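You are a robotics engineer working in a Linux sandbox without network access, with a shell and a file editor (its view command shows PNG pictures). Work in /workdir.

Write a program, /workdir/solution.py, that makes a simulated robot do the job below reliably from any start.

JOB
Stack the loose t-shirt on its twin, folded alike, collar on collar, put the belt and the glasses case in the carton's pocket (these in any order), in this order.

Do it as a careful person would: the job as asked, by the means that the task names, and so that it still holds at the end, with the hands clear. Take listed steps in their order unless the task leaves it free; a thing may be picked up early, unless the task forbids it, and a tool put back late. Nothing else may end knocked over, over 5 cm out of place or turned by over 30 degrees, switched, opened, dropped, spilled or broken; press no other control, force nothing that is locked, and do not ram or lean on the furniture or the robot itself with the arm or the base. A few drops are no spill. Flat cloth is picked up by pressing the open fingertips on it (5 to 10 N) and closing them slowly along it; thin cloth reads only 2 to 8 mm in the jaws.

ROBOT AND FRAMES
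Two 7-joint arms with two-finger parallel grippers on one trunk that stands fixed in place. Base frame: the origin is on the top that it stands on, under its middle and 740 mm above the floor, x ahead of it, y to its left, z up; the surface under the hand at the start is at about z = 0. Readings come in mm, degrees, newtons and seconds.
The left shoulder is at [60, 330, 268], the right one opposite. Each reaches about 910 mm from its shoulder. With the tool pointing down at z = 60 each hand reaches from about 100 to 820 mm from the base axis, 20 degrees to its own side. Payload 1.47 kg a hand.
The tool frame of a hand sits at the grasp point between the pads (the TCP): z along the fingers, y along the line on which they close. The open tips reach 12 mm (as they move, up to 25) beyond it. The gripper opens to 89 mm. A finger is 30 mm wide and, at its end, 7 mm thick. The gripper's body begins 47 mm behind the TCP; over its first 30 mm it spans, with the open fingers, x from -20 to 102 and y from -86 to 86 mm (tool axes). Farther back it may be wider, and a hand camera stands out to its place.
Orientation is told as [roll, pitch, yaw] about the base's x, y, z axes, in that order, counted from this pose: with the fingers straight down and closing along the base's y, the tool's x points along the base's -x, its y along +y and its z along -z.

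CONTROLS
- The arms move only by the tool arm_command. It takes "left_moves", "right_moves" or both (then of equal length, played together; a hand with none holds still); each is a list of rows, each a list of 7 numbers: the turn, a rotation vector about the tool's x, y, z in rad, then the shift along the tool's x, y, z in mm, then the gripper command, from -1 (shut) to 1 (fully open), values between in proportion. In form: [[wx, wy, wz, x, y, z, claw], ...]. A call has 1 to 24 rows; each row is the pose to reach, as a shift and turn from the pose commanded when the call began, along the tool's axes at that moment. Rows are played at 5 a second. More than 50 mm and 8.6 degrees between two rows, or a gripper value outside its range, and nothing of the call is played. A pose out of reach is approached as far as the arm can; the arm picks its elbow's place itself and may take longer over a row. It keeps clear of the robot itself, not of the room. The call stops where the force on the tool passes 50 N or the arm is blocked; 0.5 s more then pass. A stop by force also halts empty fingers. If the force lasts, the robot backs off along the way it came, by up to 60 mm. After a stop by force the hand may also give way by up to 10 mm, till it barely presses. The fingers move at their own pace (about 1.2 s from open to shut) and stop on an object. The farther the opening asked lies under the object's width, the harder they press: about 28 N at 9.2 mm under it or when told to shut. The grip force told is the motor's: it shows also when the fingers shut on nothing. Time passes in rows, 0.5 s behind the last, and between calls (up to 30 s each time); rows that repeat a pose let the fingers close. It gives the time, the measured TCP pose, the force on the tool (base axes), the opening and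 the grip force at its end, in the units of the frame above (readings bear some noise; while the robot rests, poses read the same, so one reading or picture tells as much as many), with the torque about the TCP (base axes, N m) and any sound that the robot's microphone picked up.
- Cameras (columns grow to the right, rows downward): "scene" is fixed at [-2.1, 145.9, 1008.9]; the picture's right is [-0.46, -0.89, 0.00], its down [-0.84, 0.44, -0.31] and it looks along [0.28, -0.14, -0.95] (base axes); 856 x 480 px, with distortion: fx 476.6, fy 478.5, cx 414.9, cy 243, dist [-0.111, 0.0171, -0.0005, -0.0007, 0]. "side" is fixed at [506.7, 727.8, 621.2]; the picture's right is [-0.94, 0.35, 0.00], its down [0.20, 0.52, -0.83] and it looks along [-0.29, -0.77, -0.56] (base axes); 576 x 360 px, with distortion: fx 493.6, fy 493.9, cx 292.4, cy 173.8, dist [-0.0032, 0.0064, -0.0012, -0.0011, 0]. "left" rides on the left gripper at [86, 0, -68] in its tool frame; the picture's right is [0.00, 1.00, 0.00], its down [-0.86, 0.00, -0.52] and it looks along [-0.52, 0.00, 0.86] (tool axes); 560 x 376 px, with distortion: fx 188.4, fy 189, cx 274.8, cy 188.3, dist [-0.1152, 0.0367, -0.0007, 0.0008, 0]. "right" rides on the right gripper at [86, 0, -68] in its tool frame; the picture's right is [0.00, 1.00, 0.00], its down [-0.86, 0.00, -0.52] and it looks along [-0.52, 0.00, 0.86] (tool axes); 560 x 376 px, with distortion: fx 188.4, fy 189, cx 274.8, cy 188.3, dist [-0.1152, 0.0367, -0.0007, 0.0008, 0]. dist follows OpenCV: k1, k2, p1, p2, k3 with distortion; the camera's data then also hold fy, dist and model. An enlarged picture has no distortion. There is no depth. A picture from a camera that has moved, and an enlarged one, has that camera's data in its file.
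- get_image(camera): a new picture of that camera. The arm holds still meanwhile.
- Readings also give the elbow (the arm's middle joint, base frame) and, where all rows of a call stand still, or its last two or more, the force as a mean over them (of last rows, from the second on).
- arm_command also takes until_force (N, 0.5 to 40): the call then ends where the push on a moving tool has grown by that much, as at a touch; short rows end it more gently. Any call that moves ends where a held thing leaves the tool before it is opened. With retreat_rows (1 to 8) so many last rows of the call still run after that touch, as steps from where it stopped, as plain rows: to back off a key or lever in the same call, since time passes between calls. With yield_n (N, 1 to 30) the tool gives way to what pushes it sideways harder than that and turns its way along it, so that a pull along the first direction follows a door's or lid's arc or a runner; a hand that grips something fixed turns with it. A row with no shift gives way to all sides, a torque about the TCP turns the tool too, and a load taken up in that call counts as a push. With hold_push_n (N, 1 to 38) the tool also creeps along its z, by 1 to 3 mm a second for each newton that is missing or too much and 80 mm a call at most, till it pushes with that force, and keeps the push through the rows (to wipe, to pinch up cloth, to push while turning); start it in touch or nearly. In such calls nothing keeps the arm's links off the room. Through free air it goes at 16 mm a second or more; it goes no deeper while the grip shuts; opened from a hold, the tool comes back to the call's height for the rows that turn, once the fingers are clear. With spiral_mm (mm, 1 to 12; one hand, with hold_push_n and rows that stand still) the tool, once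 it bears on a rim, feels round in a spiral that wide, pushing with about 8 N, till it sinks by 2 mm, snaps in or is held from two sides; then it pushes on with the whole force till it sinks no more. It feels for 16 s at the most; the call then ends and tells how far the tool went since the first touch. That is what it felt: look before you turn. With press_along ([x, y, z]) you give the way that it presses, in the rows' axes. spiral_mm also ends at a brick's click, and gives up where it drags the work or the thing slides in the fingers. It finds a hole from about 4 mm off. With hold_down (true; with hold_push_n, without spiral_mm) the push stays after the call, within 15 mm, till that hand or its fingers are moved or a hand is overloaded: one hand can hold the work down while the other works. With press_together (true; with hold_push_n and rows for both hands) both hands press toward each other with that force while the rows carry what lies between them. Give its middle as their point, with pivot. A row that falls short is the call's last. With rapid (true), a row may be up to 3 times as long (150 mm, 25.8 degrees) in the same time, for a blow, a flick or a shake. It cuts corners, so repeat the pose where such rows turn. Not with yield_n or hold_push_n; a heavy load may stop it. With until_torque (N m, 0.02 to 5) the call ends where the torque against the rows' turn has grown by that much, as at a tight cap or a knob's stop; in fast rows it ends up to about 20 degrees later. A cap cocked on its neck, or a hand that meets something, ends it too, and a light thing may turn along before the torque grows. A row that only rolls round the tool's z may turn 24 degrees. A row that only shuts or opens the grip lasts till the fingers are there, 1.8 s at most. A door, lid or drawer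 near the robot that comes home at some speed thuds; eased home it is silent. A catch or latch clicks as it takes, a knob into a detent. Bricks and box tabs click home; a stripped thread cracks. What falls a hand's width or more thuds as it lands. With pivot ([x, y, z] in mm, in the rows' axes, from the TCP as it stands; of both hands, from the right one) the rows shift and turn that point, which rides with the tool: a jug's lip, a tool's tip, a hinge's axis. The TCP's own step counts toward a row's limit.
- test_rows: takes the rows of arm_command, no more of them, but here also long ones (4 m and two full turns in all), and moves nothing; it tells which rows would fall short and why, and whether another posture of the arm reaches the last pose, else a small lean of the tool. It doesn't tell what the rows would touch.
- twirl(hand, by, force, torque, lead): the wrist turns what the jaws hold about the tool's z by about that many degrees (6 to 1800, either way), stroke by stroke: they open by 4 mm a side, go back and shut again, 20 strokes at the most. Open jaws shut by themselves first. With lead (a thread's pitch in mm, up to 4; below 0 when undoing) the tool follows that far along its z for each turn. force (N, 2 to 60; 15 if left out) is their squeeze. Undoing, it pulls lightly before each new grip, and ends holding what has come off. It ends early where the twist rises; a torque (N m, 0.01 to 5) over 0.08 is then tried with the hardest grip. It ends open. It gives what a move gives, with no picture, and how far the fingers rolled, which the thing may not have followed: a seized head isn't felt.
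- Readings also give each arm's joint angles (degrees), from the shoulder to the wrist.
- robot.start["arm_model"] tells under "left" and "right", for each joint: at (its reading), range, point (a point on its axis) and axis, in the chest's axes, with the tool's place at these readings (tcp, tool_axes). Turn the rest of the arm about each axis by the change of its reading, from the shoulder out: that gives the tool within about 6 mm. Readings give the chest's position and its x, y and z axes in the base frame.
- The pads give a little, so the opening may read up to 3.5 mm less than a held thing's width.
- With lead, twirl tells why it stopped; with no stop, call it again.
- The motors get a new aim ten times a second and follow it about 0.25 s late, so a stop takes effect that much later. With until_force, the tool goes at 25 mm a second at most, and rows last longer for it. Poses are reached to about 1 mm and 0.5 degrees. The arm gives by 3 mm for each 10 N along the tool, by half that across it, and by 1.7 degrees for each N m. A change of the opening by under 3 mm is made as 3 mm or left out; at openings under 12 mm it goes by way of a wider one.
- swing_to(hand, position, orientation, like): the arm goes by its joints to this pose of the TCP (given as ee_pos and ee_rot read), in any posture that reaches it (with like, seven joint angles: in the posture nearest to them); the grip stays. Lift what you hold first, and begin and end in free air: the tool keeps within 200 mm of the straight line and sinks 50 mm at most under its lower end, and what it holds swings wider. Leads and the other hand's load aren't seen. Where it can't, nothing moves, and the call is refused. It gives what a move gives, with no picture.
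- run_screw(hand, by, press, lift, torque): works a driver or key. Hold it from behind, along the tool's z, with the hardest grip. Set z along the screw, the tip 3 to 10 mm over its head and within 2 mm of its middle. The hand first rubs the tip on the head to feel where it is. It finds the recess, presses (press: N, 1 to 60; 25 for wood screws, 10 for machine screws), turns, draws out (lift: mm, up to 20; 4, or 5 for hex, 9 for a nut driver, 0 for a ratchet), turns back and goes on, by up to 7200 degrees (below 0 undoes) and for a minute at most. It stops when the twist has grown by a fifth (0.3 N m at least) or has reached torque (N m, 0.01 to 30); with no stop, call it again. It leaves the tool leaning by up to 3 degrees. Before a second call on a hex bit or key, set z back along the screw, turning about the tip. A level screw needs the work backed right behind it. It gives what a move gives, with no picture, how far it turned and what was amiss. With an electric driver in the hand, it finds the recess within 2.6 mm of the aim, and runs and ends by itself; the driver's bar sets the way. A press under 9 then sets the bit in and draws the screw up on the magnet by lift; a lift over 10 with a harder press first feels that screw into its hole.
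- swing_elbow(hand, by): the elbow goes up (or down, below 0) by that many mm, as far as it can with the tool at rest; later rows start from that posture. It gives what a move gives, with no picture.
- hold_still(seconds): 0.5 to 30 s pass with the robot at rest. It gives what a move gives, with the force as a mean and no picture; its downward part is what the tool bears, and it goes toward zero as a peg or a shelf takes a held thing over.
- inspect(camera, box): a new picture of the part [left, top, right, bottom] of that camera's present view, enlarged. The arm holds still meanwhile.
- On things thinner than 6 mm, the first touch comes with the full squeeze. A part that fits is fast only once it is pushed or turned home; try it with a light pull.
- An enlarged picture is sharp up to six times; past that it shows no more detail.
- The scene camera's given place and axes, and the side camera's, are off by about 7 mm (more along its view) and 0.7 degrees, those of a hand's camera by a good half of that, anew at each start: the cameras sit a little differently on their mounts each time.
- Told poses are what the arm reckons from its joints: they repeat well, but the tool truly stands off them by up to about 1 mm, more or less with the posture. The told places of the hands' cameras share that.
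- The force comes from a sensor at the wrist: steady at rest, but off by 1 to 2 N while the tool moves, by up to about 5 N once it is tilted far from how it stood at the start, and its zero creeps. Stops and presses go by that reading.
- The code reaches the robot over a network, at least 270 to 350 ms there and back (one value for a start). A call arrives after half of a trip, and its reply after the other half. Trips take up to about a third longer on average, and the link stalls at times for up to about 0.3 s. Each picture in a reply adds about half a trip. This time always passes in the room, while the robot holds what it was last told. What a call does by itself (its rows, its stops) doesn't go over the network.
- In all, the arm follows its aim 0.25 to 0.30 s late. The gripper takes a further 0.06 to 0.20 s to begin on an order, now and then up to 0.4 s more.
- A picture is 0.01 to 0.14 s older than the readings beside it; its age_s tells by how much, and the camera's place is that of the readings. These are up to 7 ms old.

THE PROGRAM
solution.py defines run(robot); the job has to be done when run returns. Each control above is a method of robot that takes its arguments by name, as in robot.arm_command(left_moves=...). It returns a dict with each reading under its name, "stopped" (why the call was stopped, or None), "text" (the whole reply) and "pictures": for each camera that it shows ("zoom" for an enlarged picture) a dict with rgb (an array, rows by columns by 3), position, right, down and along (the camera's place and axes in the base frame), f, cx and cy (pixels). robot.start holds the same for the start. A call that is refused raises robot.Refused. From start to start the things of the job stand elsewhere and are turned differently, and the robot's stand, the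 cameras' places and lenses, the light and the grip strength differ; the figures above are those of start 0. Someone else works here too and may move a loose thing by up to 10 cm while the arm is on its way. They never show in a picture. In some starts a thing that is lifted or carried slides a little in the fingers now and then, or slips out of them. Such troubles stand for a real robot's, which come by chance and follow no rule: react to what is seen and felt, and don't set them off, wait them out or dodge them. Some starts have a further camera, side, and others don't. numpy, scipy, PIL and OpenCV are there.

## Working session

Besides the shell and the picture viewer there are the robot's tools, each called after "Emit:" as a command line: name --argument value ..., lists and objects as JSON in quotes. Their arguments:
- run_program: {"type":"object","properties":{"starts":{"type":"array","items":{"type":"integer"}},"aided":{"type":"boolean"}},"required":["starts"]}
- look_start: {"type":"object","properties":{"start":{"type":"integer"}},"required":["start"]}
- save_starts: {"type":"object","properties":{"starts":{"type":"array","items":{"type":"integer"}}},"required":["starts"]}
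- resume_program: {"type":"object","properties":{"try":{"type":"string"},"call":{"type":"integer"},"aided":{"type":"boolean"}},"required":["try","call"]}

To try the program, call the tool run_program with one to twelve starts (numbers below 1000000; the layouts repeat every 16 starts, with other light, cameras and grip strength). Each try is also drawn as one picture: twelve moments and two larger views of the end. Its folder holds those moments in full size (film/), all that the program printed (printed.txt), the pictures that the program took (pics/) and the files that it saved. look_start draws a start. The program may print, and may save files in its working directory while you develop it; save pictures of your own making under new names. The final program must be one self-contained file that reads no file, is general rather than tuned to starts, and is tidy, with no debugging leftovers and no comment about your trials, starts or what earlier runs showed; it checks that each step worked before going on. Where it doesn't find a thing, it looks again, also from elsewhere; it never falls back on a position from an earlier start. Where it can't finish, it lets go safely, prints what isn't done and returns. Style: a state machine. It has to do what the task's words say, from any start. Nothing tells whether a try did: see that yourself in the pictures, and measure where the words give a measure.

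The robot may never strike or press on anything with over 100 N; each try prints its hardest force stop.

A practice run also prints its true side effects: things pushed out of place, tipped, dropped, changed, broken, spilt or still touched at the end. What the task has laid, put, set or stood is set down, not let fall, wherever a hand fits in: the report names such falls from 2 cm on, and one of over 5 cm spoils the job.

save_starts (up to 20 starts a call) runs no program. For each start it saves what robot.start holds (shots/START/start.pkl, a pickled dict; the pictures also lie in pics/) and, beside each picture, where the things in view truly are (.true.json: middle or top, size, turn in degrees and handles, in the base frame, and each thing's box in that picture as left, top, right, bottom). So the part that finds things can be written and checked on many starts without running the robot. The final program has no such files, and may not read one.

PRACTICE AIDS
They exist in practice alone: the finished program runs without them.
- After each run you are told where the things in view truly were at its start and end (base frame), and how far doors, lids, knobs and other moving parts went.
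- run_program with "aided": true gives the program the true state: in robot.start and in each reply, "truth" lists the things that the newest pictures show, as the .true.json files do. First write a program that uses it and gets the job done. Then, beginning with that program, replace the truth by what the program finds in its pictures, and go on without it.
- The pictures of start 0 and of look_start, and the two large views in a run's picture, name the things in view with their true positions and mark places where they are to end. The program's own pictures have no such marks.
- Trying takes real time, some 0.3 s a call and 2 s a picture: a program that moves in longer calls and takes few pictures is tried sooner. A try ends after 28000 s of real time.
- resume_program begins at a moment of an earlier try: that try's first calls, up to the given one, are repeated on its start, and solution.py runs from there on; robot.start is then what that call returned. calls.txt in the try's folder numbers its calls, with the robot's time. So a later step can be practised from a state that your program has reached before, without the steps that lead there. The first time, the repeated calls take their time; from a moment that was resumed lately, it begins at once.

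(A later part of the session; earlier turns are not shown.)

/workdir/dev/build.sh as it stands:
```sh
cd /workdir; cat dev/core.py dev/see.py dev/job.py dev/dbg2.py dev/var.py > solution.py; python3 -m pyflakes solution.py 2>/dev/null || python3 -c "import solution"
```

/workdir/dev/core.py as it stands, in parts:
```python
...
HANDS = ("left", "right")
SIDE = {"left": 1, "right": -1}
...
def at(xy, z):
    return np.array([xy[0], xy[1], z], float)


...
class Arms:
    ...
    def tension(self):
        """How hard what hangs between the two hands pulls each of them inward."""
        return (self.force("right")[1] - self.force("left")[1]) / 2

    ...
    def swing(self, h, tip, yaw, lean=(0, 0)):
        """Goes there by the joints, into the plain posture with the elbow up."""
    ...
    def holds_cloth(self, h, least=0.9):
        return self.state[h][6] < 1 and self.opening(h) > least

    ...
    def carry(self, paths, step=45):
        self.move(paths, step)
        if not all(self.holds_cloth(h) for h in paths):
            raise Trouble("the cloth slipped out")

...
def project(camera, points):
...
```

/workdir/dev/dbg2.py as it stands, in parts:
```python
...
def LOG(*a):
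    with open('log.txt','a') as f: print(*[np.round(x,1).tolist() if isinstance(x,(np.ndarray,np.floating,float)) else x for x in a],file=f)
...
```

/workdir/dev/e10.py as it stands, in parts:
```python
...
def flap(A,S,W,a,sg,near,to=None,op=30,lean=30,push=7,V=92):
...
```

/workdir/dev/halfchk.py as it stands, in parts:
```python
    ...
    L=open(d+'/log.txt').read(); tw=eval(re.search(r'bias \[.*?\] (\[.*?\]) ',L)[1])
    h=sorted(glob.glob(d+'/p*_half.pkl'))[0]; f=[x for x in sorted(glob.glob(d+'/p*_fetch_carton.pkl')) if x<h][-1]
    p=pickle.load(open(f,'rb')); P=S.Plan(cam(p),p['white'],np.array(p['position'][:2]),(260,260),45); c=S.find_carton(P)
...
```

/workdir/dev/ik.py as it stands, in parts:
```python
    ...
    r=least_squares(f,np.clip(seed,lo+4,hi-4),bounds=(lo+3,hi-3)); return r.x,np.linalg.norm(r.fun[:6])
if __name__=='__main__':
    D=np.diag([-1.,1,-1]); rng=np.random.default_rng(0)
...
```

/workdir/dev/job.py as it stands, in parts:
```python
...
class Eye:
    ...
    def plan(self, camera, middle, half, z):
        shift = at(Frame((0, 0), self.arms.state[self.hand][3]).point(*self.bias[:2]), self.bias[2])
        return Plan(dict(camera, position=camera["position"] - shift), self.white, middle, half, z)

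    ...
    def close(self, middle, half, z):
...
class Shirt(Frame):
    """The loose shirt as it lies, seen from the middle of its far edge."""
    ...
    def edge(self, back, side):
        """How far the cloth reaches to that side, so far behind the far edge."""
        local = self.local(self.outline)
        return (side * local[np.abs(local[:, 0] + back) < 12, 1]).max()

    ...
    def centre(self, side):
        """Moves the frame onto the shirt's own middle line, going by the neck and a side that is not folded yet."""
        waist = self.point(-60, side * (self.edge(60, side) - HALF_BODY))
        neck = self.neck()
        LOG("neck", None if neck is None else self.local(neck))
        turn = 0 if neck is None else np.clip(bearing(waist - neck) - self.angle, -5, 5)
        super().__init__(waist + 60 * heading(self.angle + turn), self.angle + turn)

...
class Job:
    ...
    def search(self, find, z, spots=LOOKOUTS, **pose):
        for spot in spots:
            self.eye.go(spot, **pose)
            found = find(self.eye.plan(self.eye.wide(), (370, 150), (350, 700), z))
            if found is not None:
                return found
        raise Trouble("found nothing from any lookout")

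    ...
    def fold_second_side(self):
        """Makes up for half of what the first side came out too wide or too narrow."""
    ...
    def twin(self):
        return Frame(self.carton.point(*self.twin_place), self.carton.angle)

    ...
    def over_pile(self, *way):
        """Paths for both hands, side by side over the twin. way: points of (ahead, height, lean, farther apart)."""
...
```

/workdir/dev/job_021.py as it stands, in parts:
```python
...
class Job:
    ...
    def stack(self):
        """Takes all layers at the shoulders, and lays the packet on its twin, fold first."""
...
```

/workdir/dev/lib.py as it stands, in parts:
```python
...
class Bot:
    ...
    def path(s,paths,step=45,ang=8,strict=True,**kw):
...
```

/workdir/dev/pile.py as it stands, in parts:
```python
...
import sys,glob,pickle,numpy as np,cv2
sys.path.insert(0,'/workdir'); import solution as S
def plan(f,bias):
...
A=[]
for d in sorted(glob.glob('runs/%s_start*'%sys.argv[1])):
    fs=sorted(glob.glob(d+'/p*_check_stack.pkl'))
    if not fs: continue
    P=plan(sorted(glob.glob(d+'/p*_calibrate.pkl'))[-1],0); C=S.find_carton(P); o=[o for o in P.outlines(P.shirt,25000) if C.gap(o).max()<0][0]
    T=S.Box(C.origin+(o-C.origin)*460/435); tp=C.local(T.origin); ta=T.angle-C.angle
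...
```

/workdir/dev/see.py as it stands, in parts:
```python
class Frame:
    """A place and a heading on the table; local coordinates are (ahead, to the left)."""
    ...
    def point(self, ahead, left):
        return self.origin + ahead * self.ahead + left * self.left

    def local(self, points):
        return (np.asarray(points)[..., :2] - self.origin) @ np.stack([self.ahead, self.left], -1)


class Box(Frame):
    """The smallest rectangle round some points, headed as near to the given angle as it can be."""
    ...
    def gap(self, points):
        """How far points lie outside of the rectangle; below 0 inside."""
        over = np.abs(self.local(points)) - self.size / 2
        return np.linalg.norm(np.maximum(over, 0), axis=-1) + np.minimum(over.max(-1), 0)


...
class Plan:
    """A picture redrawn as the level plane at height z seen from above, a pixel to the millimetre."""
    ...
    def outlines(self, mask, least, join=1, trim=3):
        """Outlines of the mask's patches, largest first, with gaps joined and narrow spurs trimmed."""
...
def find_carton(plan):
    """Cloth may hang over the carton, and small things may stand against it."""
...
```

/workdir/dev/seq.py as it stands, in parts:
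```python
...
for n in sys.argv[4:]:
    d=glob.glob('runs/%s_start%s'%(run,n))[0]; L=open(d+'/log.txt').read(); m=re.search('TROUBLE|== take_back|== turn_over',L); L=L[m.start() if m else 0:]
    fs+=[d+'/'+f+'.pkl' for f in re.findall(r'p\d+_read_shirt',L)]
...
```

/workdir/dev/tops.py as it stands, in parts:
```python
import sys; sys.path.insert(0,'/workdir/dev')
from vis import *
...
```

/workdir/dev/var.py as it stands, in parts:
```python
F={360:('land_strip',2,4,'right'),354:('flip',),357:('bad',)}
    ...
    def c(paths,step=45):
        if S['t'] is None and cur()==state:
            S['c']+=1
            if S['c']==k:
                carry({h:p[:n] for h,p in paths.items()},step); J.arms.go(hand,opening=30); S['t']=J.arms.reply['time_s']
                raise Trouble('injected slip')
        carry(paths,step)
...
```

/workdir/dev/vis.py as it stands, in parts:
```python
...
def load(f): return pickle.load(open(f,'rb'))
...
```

View /tmp/a.png

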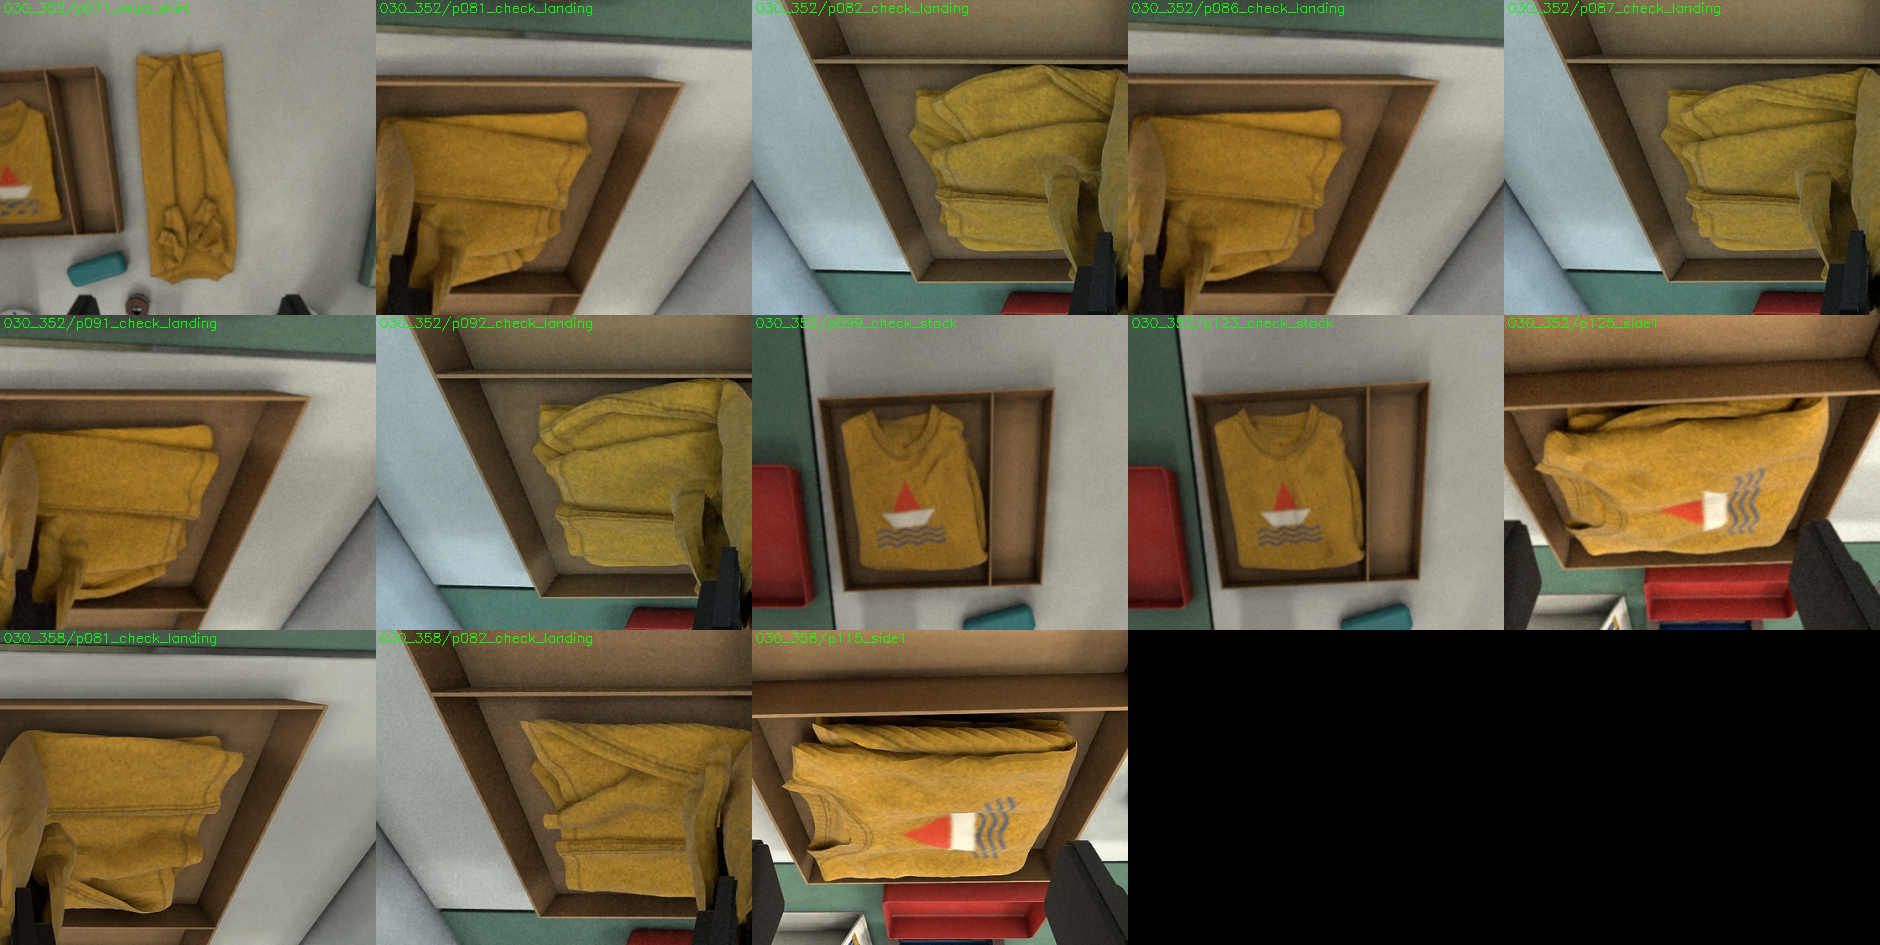

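View /tmp/b.png

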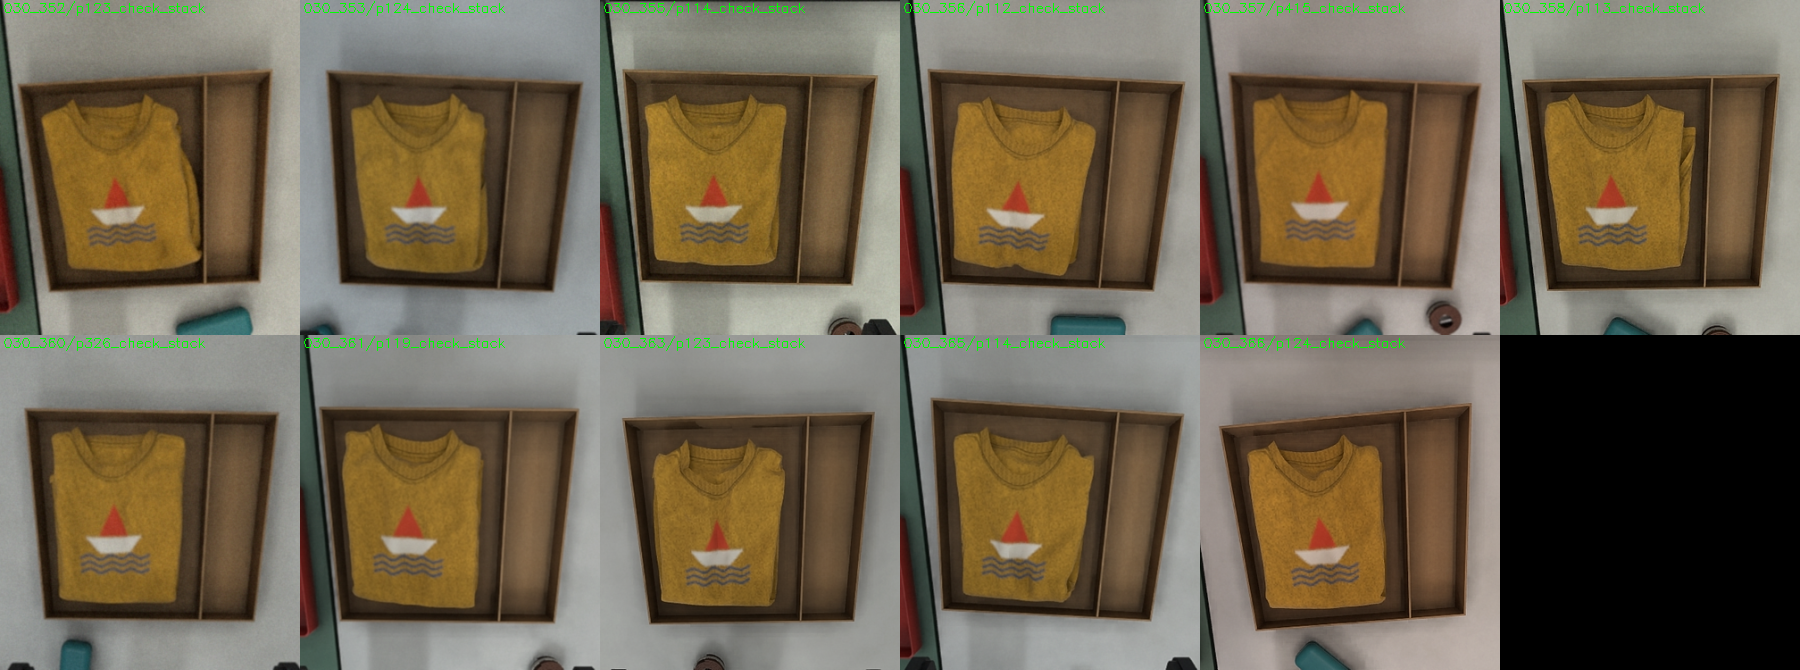

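View /tmp/c.png

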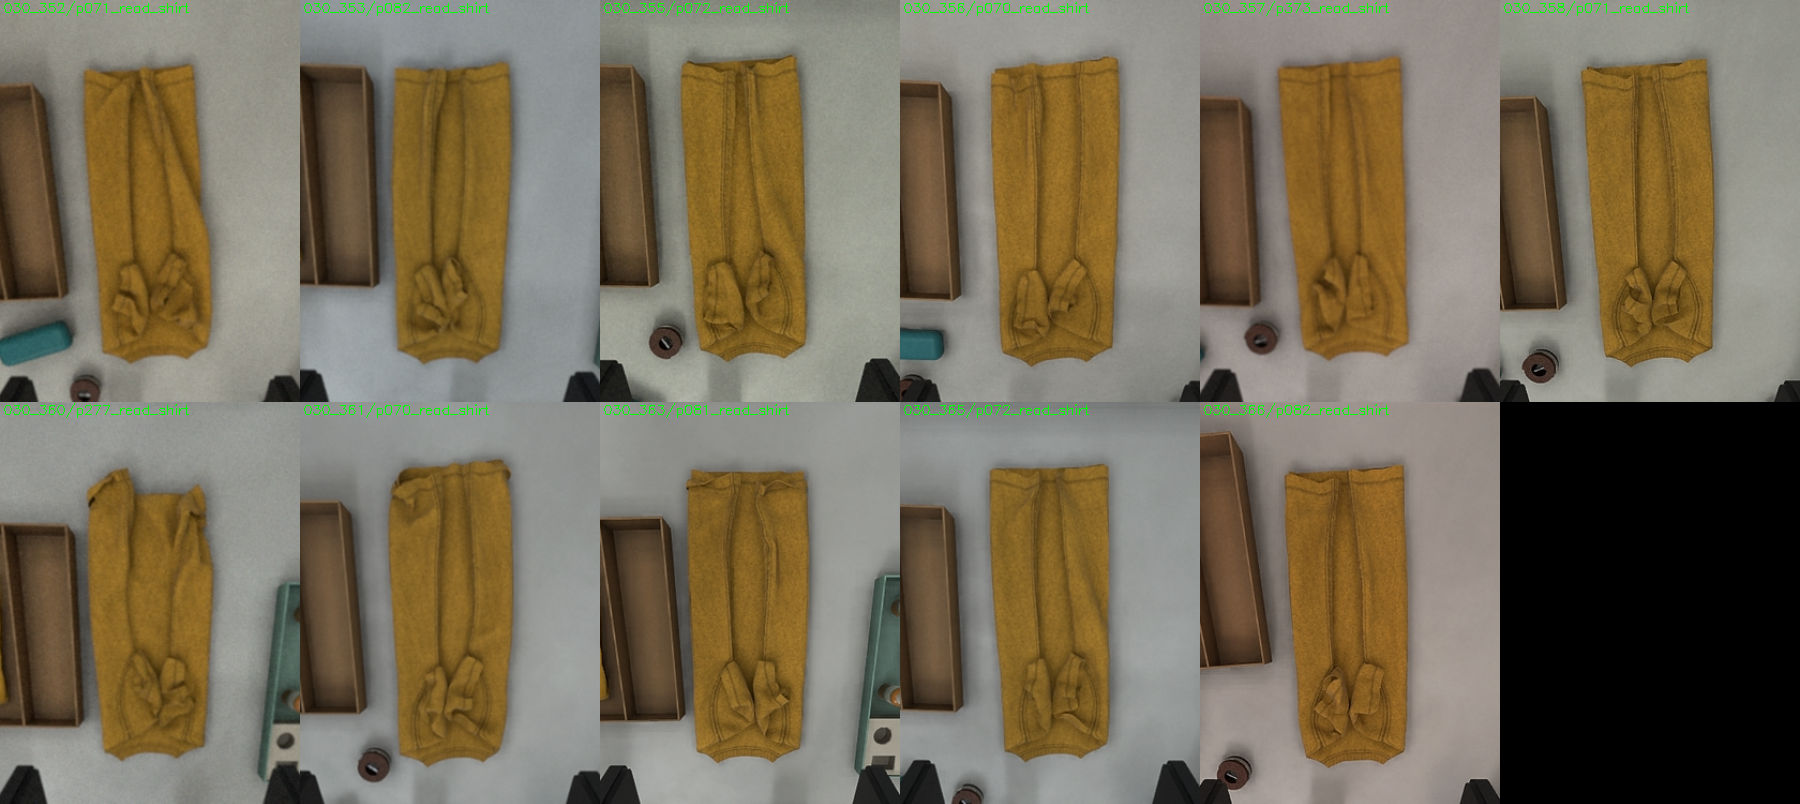

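```bash
cd /workdir; cat > dev/flap.py <<'E'
# flap.py RUNS : strip edges in the frame of the shirt's own middle line, against the landing
import sys,glob,re,pickle,numpy as np
sys.path.insert(0,'/workdir'); import solution as S
def plan(f,half=(290,320),z=4):
    p=pickle.load(open(f,'rb'))
    H,W=p['rgb'].shape[:2]; r=p['along']+p['right']*(W/2-p['cx'])/p['f']+p['down']*(H/2-p['cy'])/p['f']; t=(z-p['position'][2])/r[2]; c=(p['position']+t*r)[:2]
    return S.Plan(dict(p,position=p['position']-S.at(S.Frame((0,0),p['yaw']).point(*p['bias'][:2]),p['bias'][2])),p['white'],c,half,z)
S.LOG=lambda *a:0
if __name__=='__main__':
  for run in sys.argv[1:]:
    for d in sorted(glob.glob('runs/%s_start*'%run)):
        L=open(d+'/log.txt').read()
        m=re.search(r'(p\d+_read_shirt)[^\n]*\nshirt[^\n]*\n(?:\d+ swing[^\n]*\n)*== fold_second_side.*?first fold at ([^\n]*).*?(p\d+_read_shirt)',L,re.S)
        land=re.findall(r'\nlanding (.*)',L)
        if not m or 'TROUBLE' in L[m.start():m.end()]: continue
        side=int(re.search(r'room \S+ \S+ \S+ \S+ (\S+)',L)[1])
        P=plan(d+'/'+m[1]+'.pkl'); A=S.Shirt(P,P.outlines(P.shirt,8000)[0],0); A.centre(-side)
        P=plan(d+'/'+m[3]+'.pkl'); A.outline=P.outlines(P.shirt,8000)[0]
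        B=(30,100,170,240,290,340,380)
        print(d[5:8],d[-3:],'%+d'%side,'1st',*['%3d'%A.edge(b,side) for b in B],' 2nd',*['%3d'%A.edge(b,-side) for b in B],m[2],land[:1])
E
python3 dev/flap.py 024 027 028 029 030
```

```text
024 272 +1 1st  83  84  85  85  86  90  88  2nd  81  83  84  92  92  94  93 [92.6, 89.7] []
024 273 -1 1st  72  79  83  84  82  82  80  2nd  89  92  94  93  93  97 100 [82.0, 75.2] []
024 274 +1 1st  91  90  91  90  88  89  90  2nd  86  92  94  93  91  93  93 [91.1, 91.5] []
024 275 +1 1st  86  90  90  90  91  94  96  2nd  80  86  89  89  88  87  85 [96.7, 91.1] []
024 276 +1 1st  72  77  83  84  85  88  91  2nd  94  95  95  95  91  90  88 [89.9, 75.8] []
024 277 +1 1st  91  90  90  89  89  92  93  2nd  76  82  84  84  83  81  79 [93.9, 90.3] []
024 278 +1 1st  78  83  85  85  87  91  92  2nd  77  88  91  92  89  88  86 [94.8, 79.5] []
024 279 +1 1st  77  80  83  84  85  87  89  2nd  86  91  94  95  93  92  91 [89.1, 79.2] []
024 280 -1 1st  84  92  97  99 102 106 107  2nd  79  82  81  78  77  78  78 [107.1, 90.1] []
024 284 +1 1st  94  98  99  96  94  97  96  2nd  68  77  83  85  85  90  92 [99.4, 97.3] []
024 285 +1 1st  86  89  89  87  84  85  84  2nd  79  83  85  85  84  84  87 [86.6, 89.1] []
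024 286 +1 1st  85  88  90  90  89  92  94  2nd  86  89  89  89  89  89  88 [94.1, 87.7] []
027 288 +1 1st  85  87  88  87  87  88  88  2nd  91  94  93  91  90  89  89 [92.7, 88.6] ['[0.6, 8.5]']
027 289 -1 1st  78  82  83  83  82  82  82  2nd  90  91  91  91  91  94  95 [82.4, 81.0] ['[4.2, 8.0]']
027 290 +1 1st  88  90  91  91  92  96  96  2nd  86  90  92  92  89  88  88 [97.3, 89.4] ['[2.3, 7.0]']
027 291 +1 1st  77  82  84  84  82  83  82  2nd  88  93  96  97  98  99  99 [83.1, 79.6] ['[0.8, 10.2]']
027 292 +1 1st  86  89  90  90  90  93  93  2nd  80  83  84  85  84  83  80 [95.7, 90.3] ['[3.1, 9.6]']
027 293 +1 1st  77  82  85  87  89  93  97  2nd  86  90  91  91  89  87  85 [94.9, 81.7] ['[0.3, 1.7]']
027 294 +1 1st  90  90  89  87  85  86  87  2nd  77  84  89  89  88  89  88 [89.9, 92.1] ['[2.2, 5.4]']
027 295 +1 1st  85  89  90  89  89  92  94  2nd  88  92  93  89  88  87  85 [92.7, 89.0] ['[3.7, 6.9]']
027 297 +1 1st  86  89  89  86  84  87  87  2nd  89  93  95  95  92  92  91 [88.7, 89.3] ['[1.8, 7.4]']
027 298 +1 1st  77  83  85  86  88  93  93  2nd  85  87  87  84  81  79  76 [95.0, 82.3] ['[-1.2, 3.6]']
027 299 -1 1st  87  92  94  96  93  95  95  2nd  80  84  85  84  81  80  76 [93.3, 91.3] ['[4.1, 10.3]']
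028 309 +1 1st  96  99  99 100 102 105 105  2nd  77  80  79  77  77  78  77 [109.5, 103.4] ['[20.4, 5.1]']
028 311 +1 1st  86  90  94  94  93  95  96  2nd  80  83  87  88  89  89  88 [97.2, 90.8] []
028 313 +1 1st  98  96  93  89  88  90  90  2nd  73  81  88  90  92  96  99 [92.3, 91.4] ['[2.0, 8.3]']
028 328 -1 1st  96  98  98  98  96  96  94  2nd  56  70  77  82  85  89  89 [97.0, 92.5] []
029 329 +1 1st  85  89  93  93  89  94  97  2nd  81  83  84  82  84  89  88 [95.1, 91.7] ['[1.1, 7.1]']
029 331 -1 1st  87  94  96  97  96  98 100  2nd  75  82  83  81  78  76  75 [98.8, 91.3] ['[4.7, 3.3]']
029 335 +1 1st  80  84  88  88  89  92  94  2nd  84  89  92  91  88  87  85 [93.7, 81.6] ['[10.5, 10.2]']
029 344 -1 1st  80  89  95 101 105 107 104  2nd  85  87  85  83  79  80  79 [107.2, 82.8] []
030 352 +1 1st  84  87  88  88  87  89  90  2nd  68  74  76  90  92  94  91 [93.2, 89.5] ['[2.8, 26.1]']
030 353 -1 1st  79  85  86  87  86  86  87  2nd  76  82  85  85  84  86  85 [83.7, 81.2] ['[4.6, 6.1]']
030 355 +1 1st  86  89  91  94  94  97  96  2nd  76  81  83  84  85  87  87 [97.6, 88.5] ['[1.2, 4.5]']
030 356 +1 1st  72  80  82  86  89  94  95  2nd  99 101  99  98  94  93  92 [95.8, 65.7] ['[1.8, 0.5]']
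030 357 +1 1st  89  95  96  95  94  97  95  2nd  67  77  82  82  80  80  78 [97.6, 91.4] ['[1.4, 8.0]']
030 358 +1 1st  79  84  87  89  89  93  92  2nd  88  93  95  95  93  92  91 [93.5, 84.8] ['[3.8, 11.8]']
030 360 -1 1st  89  94  99 103 104 105 103  2nd  71  74  76  75  75  76  77 [105.4, 92.7] ['[1.0, 8.1]']
030 361 +1 1st  75  83  85  87  88  93  94  2nd  87  91  92  91  85  84  81 [93.3, 79.6] ['[4.3, 2.9]']
030 363 -1 1st  76  85  88  91  90  92  92  2nd  89  91  90  88  87  88  87 [93.2, 80.4] ['[2.0, 4.1]']
030 365 +1 1st  79  83  84  82  80  81  81  2nd  83  87  89  93  94  96  96 [84.3, 86.2] ['[0.9, 7.7]']
030 366 +1 1st  86  87  89  90  90  92  91  2nd  77  81  85  86  86  87  85 [94.5, 87.7] ['[1.9, 10.2]']
```

```bash
cd /workdir; cat > dev/land.py <<'E'
# land.py out RUNS : both edges of the landed hem from each camera, and plan views
import sys,glob,re,pickle,numpy as np,cv2
sys.path.insert(0,'/workdir/dev'); from flap import plan,S
ims=[]
for run in sys.argv[2:]:
    for d in sorted(glob.glob('runs/%s_start*'%run)):
        fs=sorted(glob.glob(d+'/p*_check_landing.pkl'))
        if not fs: continue
        P=plan(sorted(glob.glob(d+'/p*_calibrate.pkl'))[-1],(215,235),45); C=S.find_carton(P); o=[o for o in P.outlines(P.shirt,25000) if C.gap(o).max()<0][0]
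        T=S.Box(C.origin+(o-C.origin)*460/435); tp=C.local(T.origin)
        for a,b in zip(fs[::2],fs[1::2]):
            C=S.find_carton(plan([f for f in sorted(glob.glob(d+'/p*_fetch_carton.pkl')) if f<a][-1],(215,235),45)); F=S.Frame(C.point(*tp),C.angle); out=[]
            for f in a,b:
                P=plan(f,(170,200),32); c=F.local(P.outlines(P.shirt,5000)[0]); c=c[c[:,0]>0]
                out+=[c[:,1].max()-T.size[1]/2,-c[:,1].min()-T.size[1]/2]
                if f==b or '-l' in sys.argv:
                    p=pickle.load(open(f,'rb')); g=np.stack(np.meshgrid(np.arange(135,-35,-1),np.arange(130,-130,-1),indexing='ij'),-1); xy=F.origin+g@np.array([F.ahead,F.left])
                    px=S.project(p,np.insert(xy.reshape(-1,2),2,32,axis=1)).astype(np.float32).reshape(g.shape); im=cv2.remap(p['rgb'],px,None,1)[...,::-1]
                    im=np.clip(im*(170/np.percentile(im[...,2],85)),0,255).astype(np.uint8); cv2.putText(im,d[6:8]+'_'+d.split('start')[1],(3,12),0,.45,(0,255,0),1); ims.append(im)
            print(d[5:8],d.split('start')[1],'L: %3d %3d  R: %3d %3d'%tuple(np.round(out)),' far sum %3d'%(out[1]+out[2]))
while len(ims)%7: ims.append(ims[0]*0)
cv2.imwrite(sys.argv[1],np.vstack([np.hstack(ims[i:i+7]) for i in range(0,len(ims),7)]))
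E
python3 dev/land.py /tmp/a.png 027 028 029 030; python3 dev/pile.py 027 | tail -1
```

```text
027 288 L:   1   1  R:  -1   8  far sum   0
027 289 L:   4 -11  R: -10   8  far sum -20
027 290 L:   2  -3  R: -15   7  far sum -17
027 291 L:   1  27  R: -12  10  far sum  15
027 292 L:   3   9  R:  -3  10  far sum   5
027 293 L:   0  12  R:  -1   2  far sum  10
027 294 L:   2   2  R:  -8   5  far sum  -5
027 295 L:   4   7  R:  -7   7  far sum   0
027 297 L:   2   9  R:  -8   7  far sum   1
027 298 L:  -1  11  R:  -4   4  far sum   7
027 299 L:   2   8  R: -11  12  far sum  -2
028 309 L:  20  -2  R:  13   5  far sum  11
028 309 L:  20   3  R:  16   5  far sum  18
028 309 L:  20   2  R:  22   5  far sum  24
028 313 L:   2   3  R:  -5   8  far sum  -1
029 329 L:   1 -10  R:   8   7  far sum  -2
029 331 L:   3   3  R:  42   5  far sum  45
029 335 L:  11   0  R:   1  10  far sum   1
029 335 L:  13 -13  R:   6  10  far sum  -6
029 335 L:  14 -13  R:   6  10  far sum  -6
030 352 L:   3  25  R: -21  26  far sum   4
030 352 L:   3  21  R: -20  15  far sum   0
030 352 L:   3  25  R: -21  20  far sum   4
030 353 L:   5  16  R:  -8   6  far sum   8
030 355 L:   1  -3  R:   4   4  far sum   0
030 356 L:   2  57  R:   1   1  far sum  58
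030 357 L:   1  -6  R:   3   8  far sum  -2
030 357 L:   0  11  R:  -7   8  far sum   3
030 358 L:   4  20  R:  -1  12  far sum  18
030 360 L:   1  14  R:  11   8  far sum  24
030 361 L:   4  -4  R:   5   3  far sum   1
030 363 L:   2   1  R:  14   4  far sum  14
030 365 L:   1   6  R:  -3   8  far sum   3
030 366 L:   2  -5  R:  -5  10  far sum -10
[  6.    0.5   9.2   4.4 113.8   0.5 -12.    2.2] [4.8 4.3 4.6 5.9 4.4 5.4 5.8 3.6]
```

View /tmp/a.png

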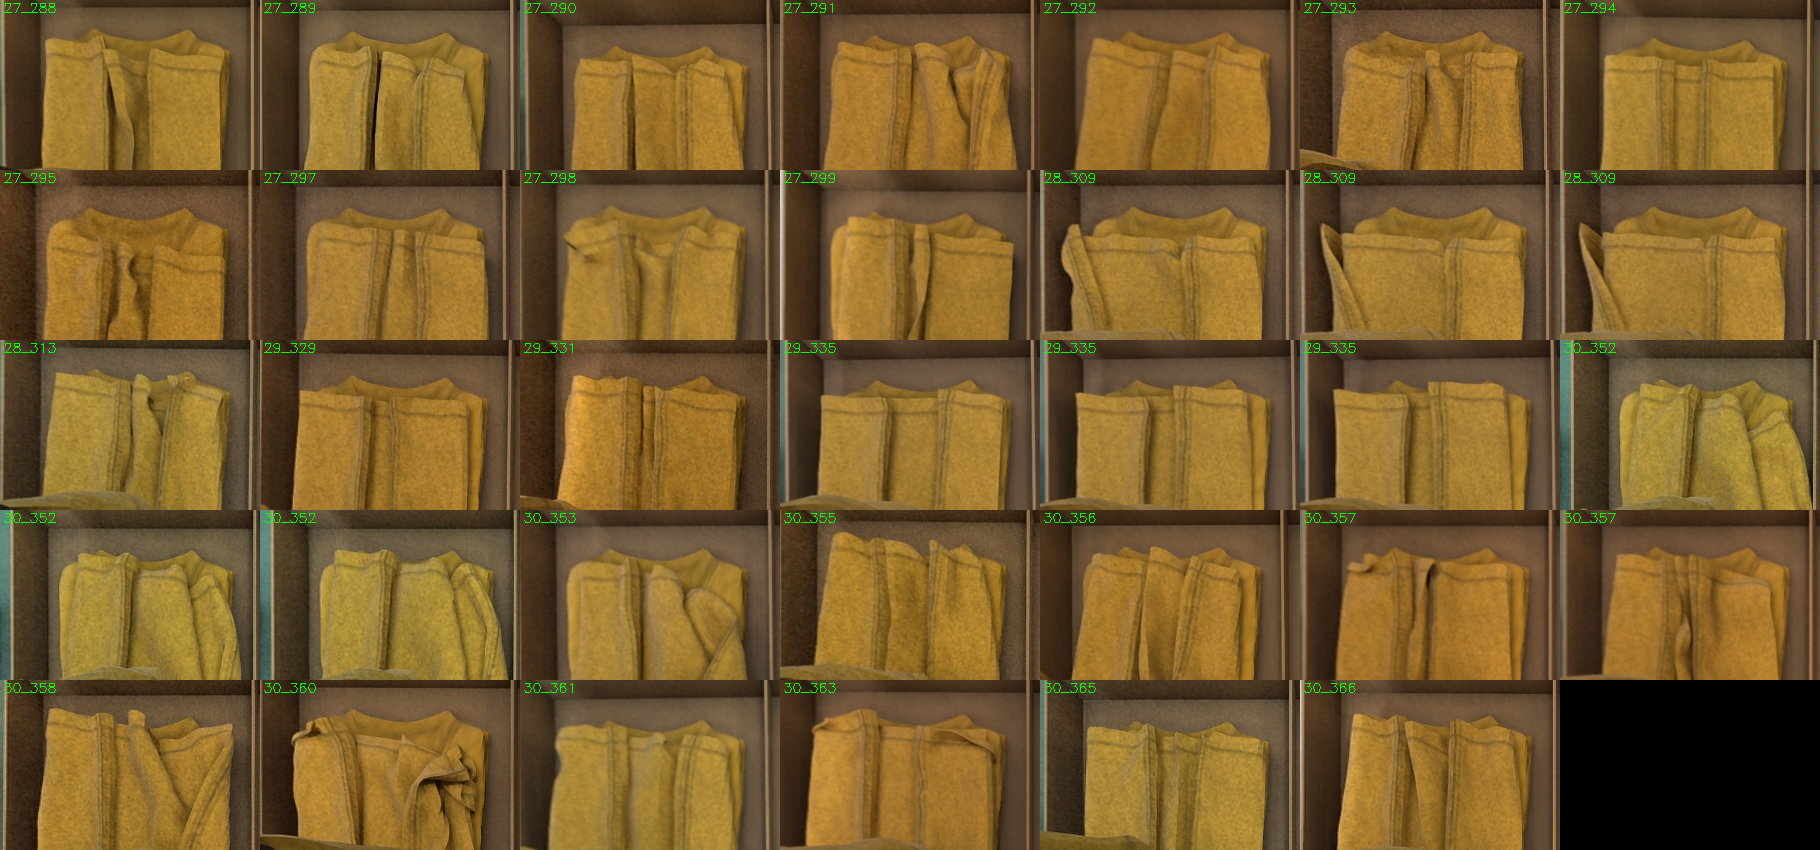

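```bash
cd /workdir
cp dev/var.py dev/var_030.py; cat > dev/var.py <<'E'
STARTS=[368,369,370,371,372,373,374,375,376,377,378,379]
LANDS=[(0,0),(7,0),(0,18),(0,-15),(-9,18),(7,18),(0,0)]
def lands(J):
    def land_strip():
        for aside,toe in LANDS:
            def P(*way):
                p=J.over_pile(*[(a,z,0,aside) for a,z in way])
                for h in p:
                    for q in p[h]: q['yaw']-=SIDE[h]*toe
                return p
            LOG('variant',aside,toe)
            try:
                J.arms.carry(P(*[(90,445)]*10),25); LOG('tension',J.arms.tension())
                J.robot.tag='hang'; J.eyes['right'].close(J.twin().point(100,0),(150,160),60)
                J.arms.carry(P((90,402),(42,388),(-16,358),(-67,320),(-92,288),(-106,216)),25)
                for h in HANDS: J.robot.tag='check_landing'; J.eyes[h].close(J.twin().point(45,0),(110,160),32)
                J.arms.carry(P((-50,300),(50,400),(90,445)))
            except Trouble as e:
                LOG('TROUBLE',e)
                if not all(J.arms.holds_cloth(h) for h in HANDS): break
        raise Stop
    J.land_strip=land_strip
def VARIANT(n): return dict(hook=lands)
E
sh dev/build.sh; python3 dev/mock2.py 368 2>&1 | tail -3; grep -c variant /tmp/m/x_start368/log.txt
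```

```text
117 pic p117_check_landing []
118 arm_c t=212 l[530,338,470] F[0,-1,0] o3 j[66,-21,-37,122,-13,76,-146] r[521,196,466] F[0,1,0] o3 j[57,-19,-18,117,-6,82,-140] 

7
```

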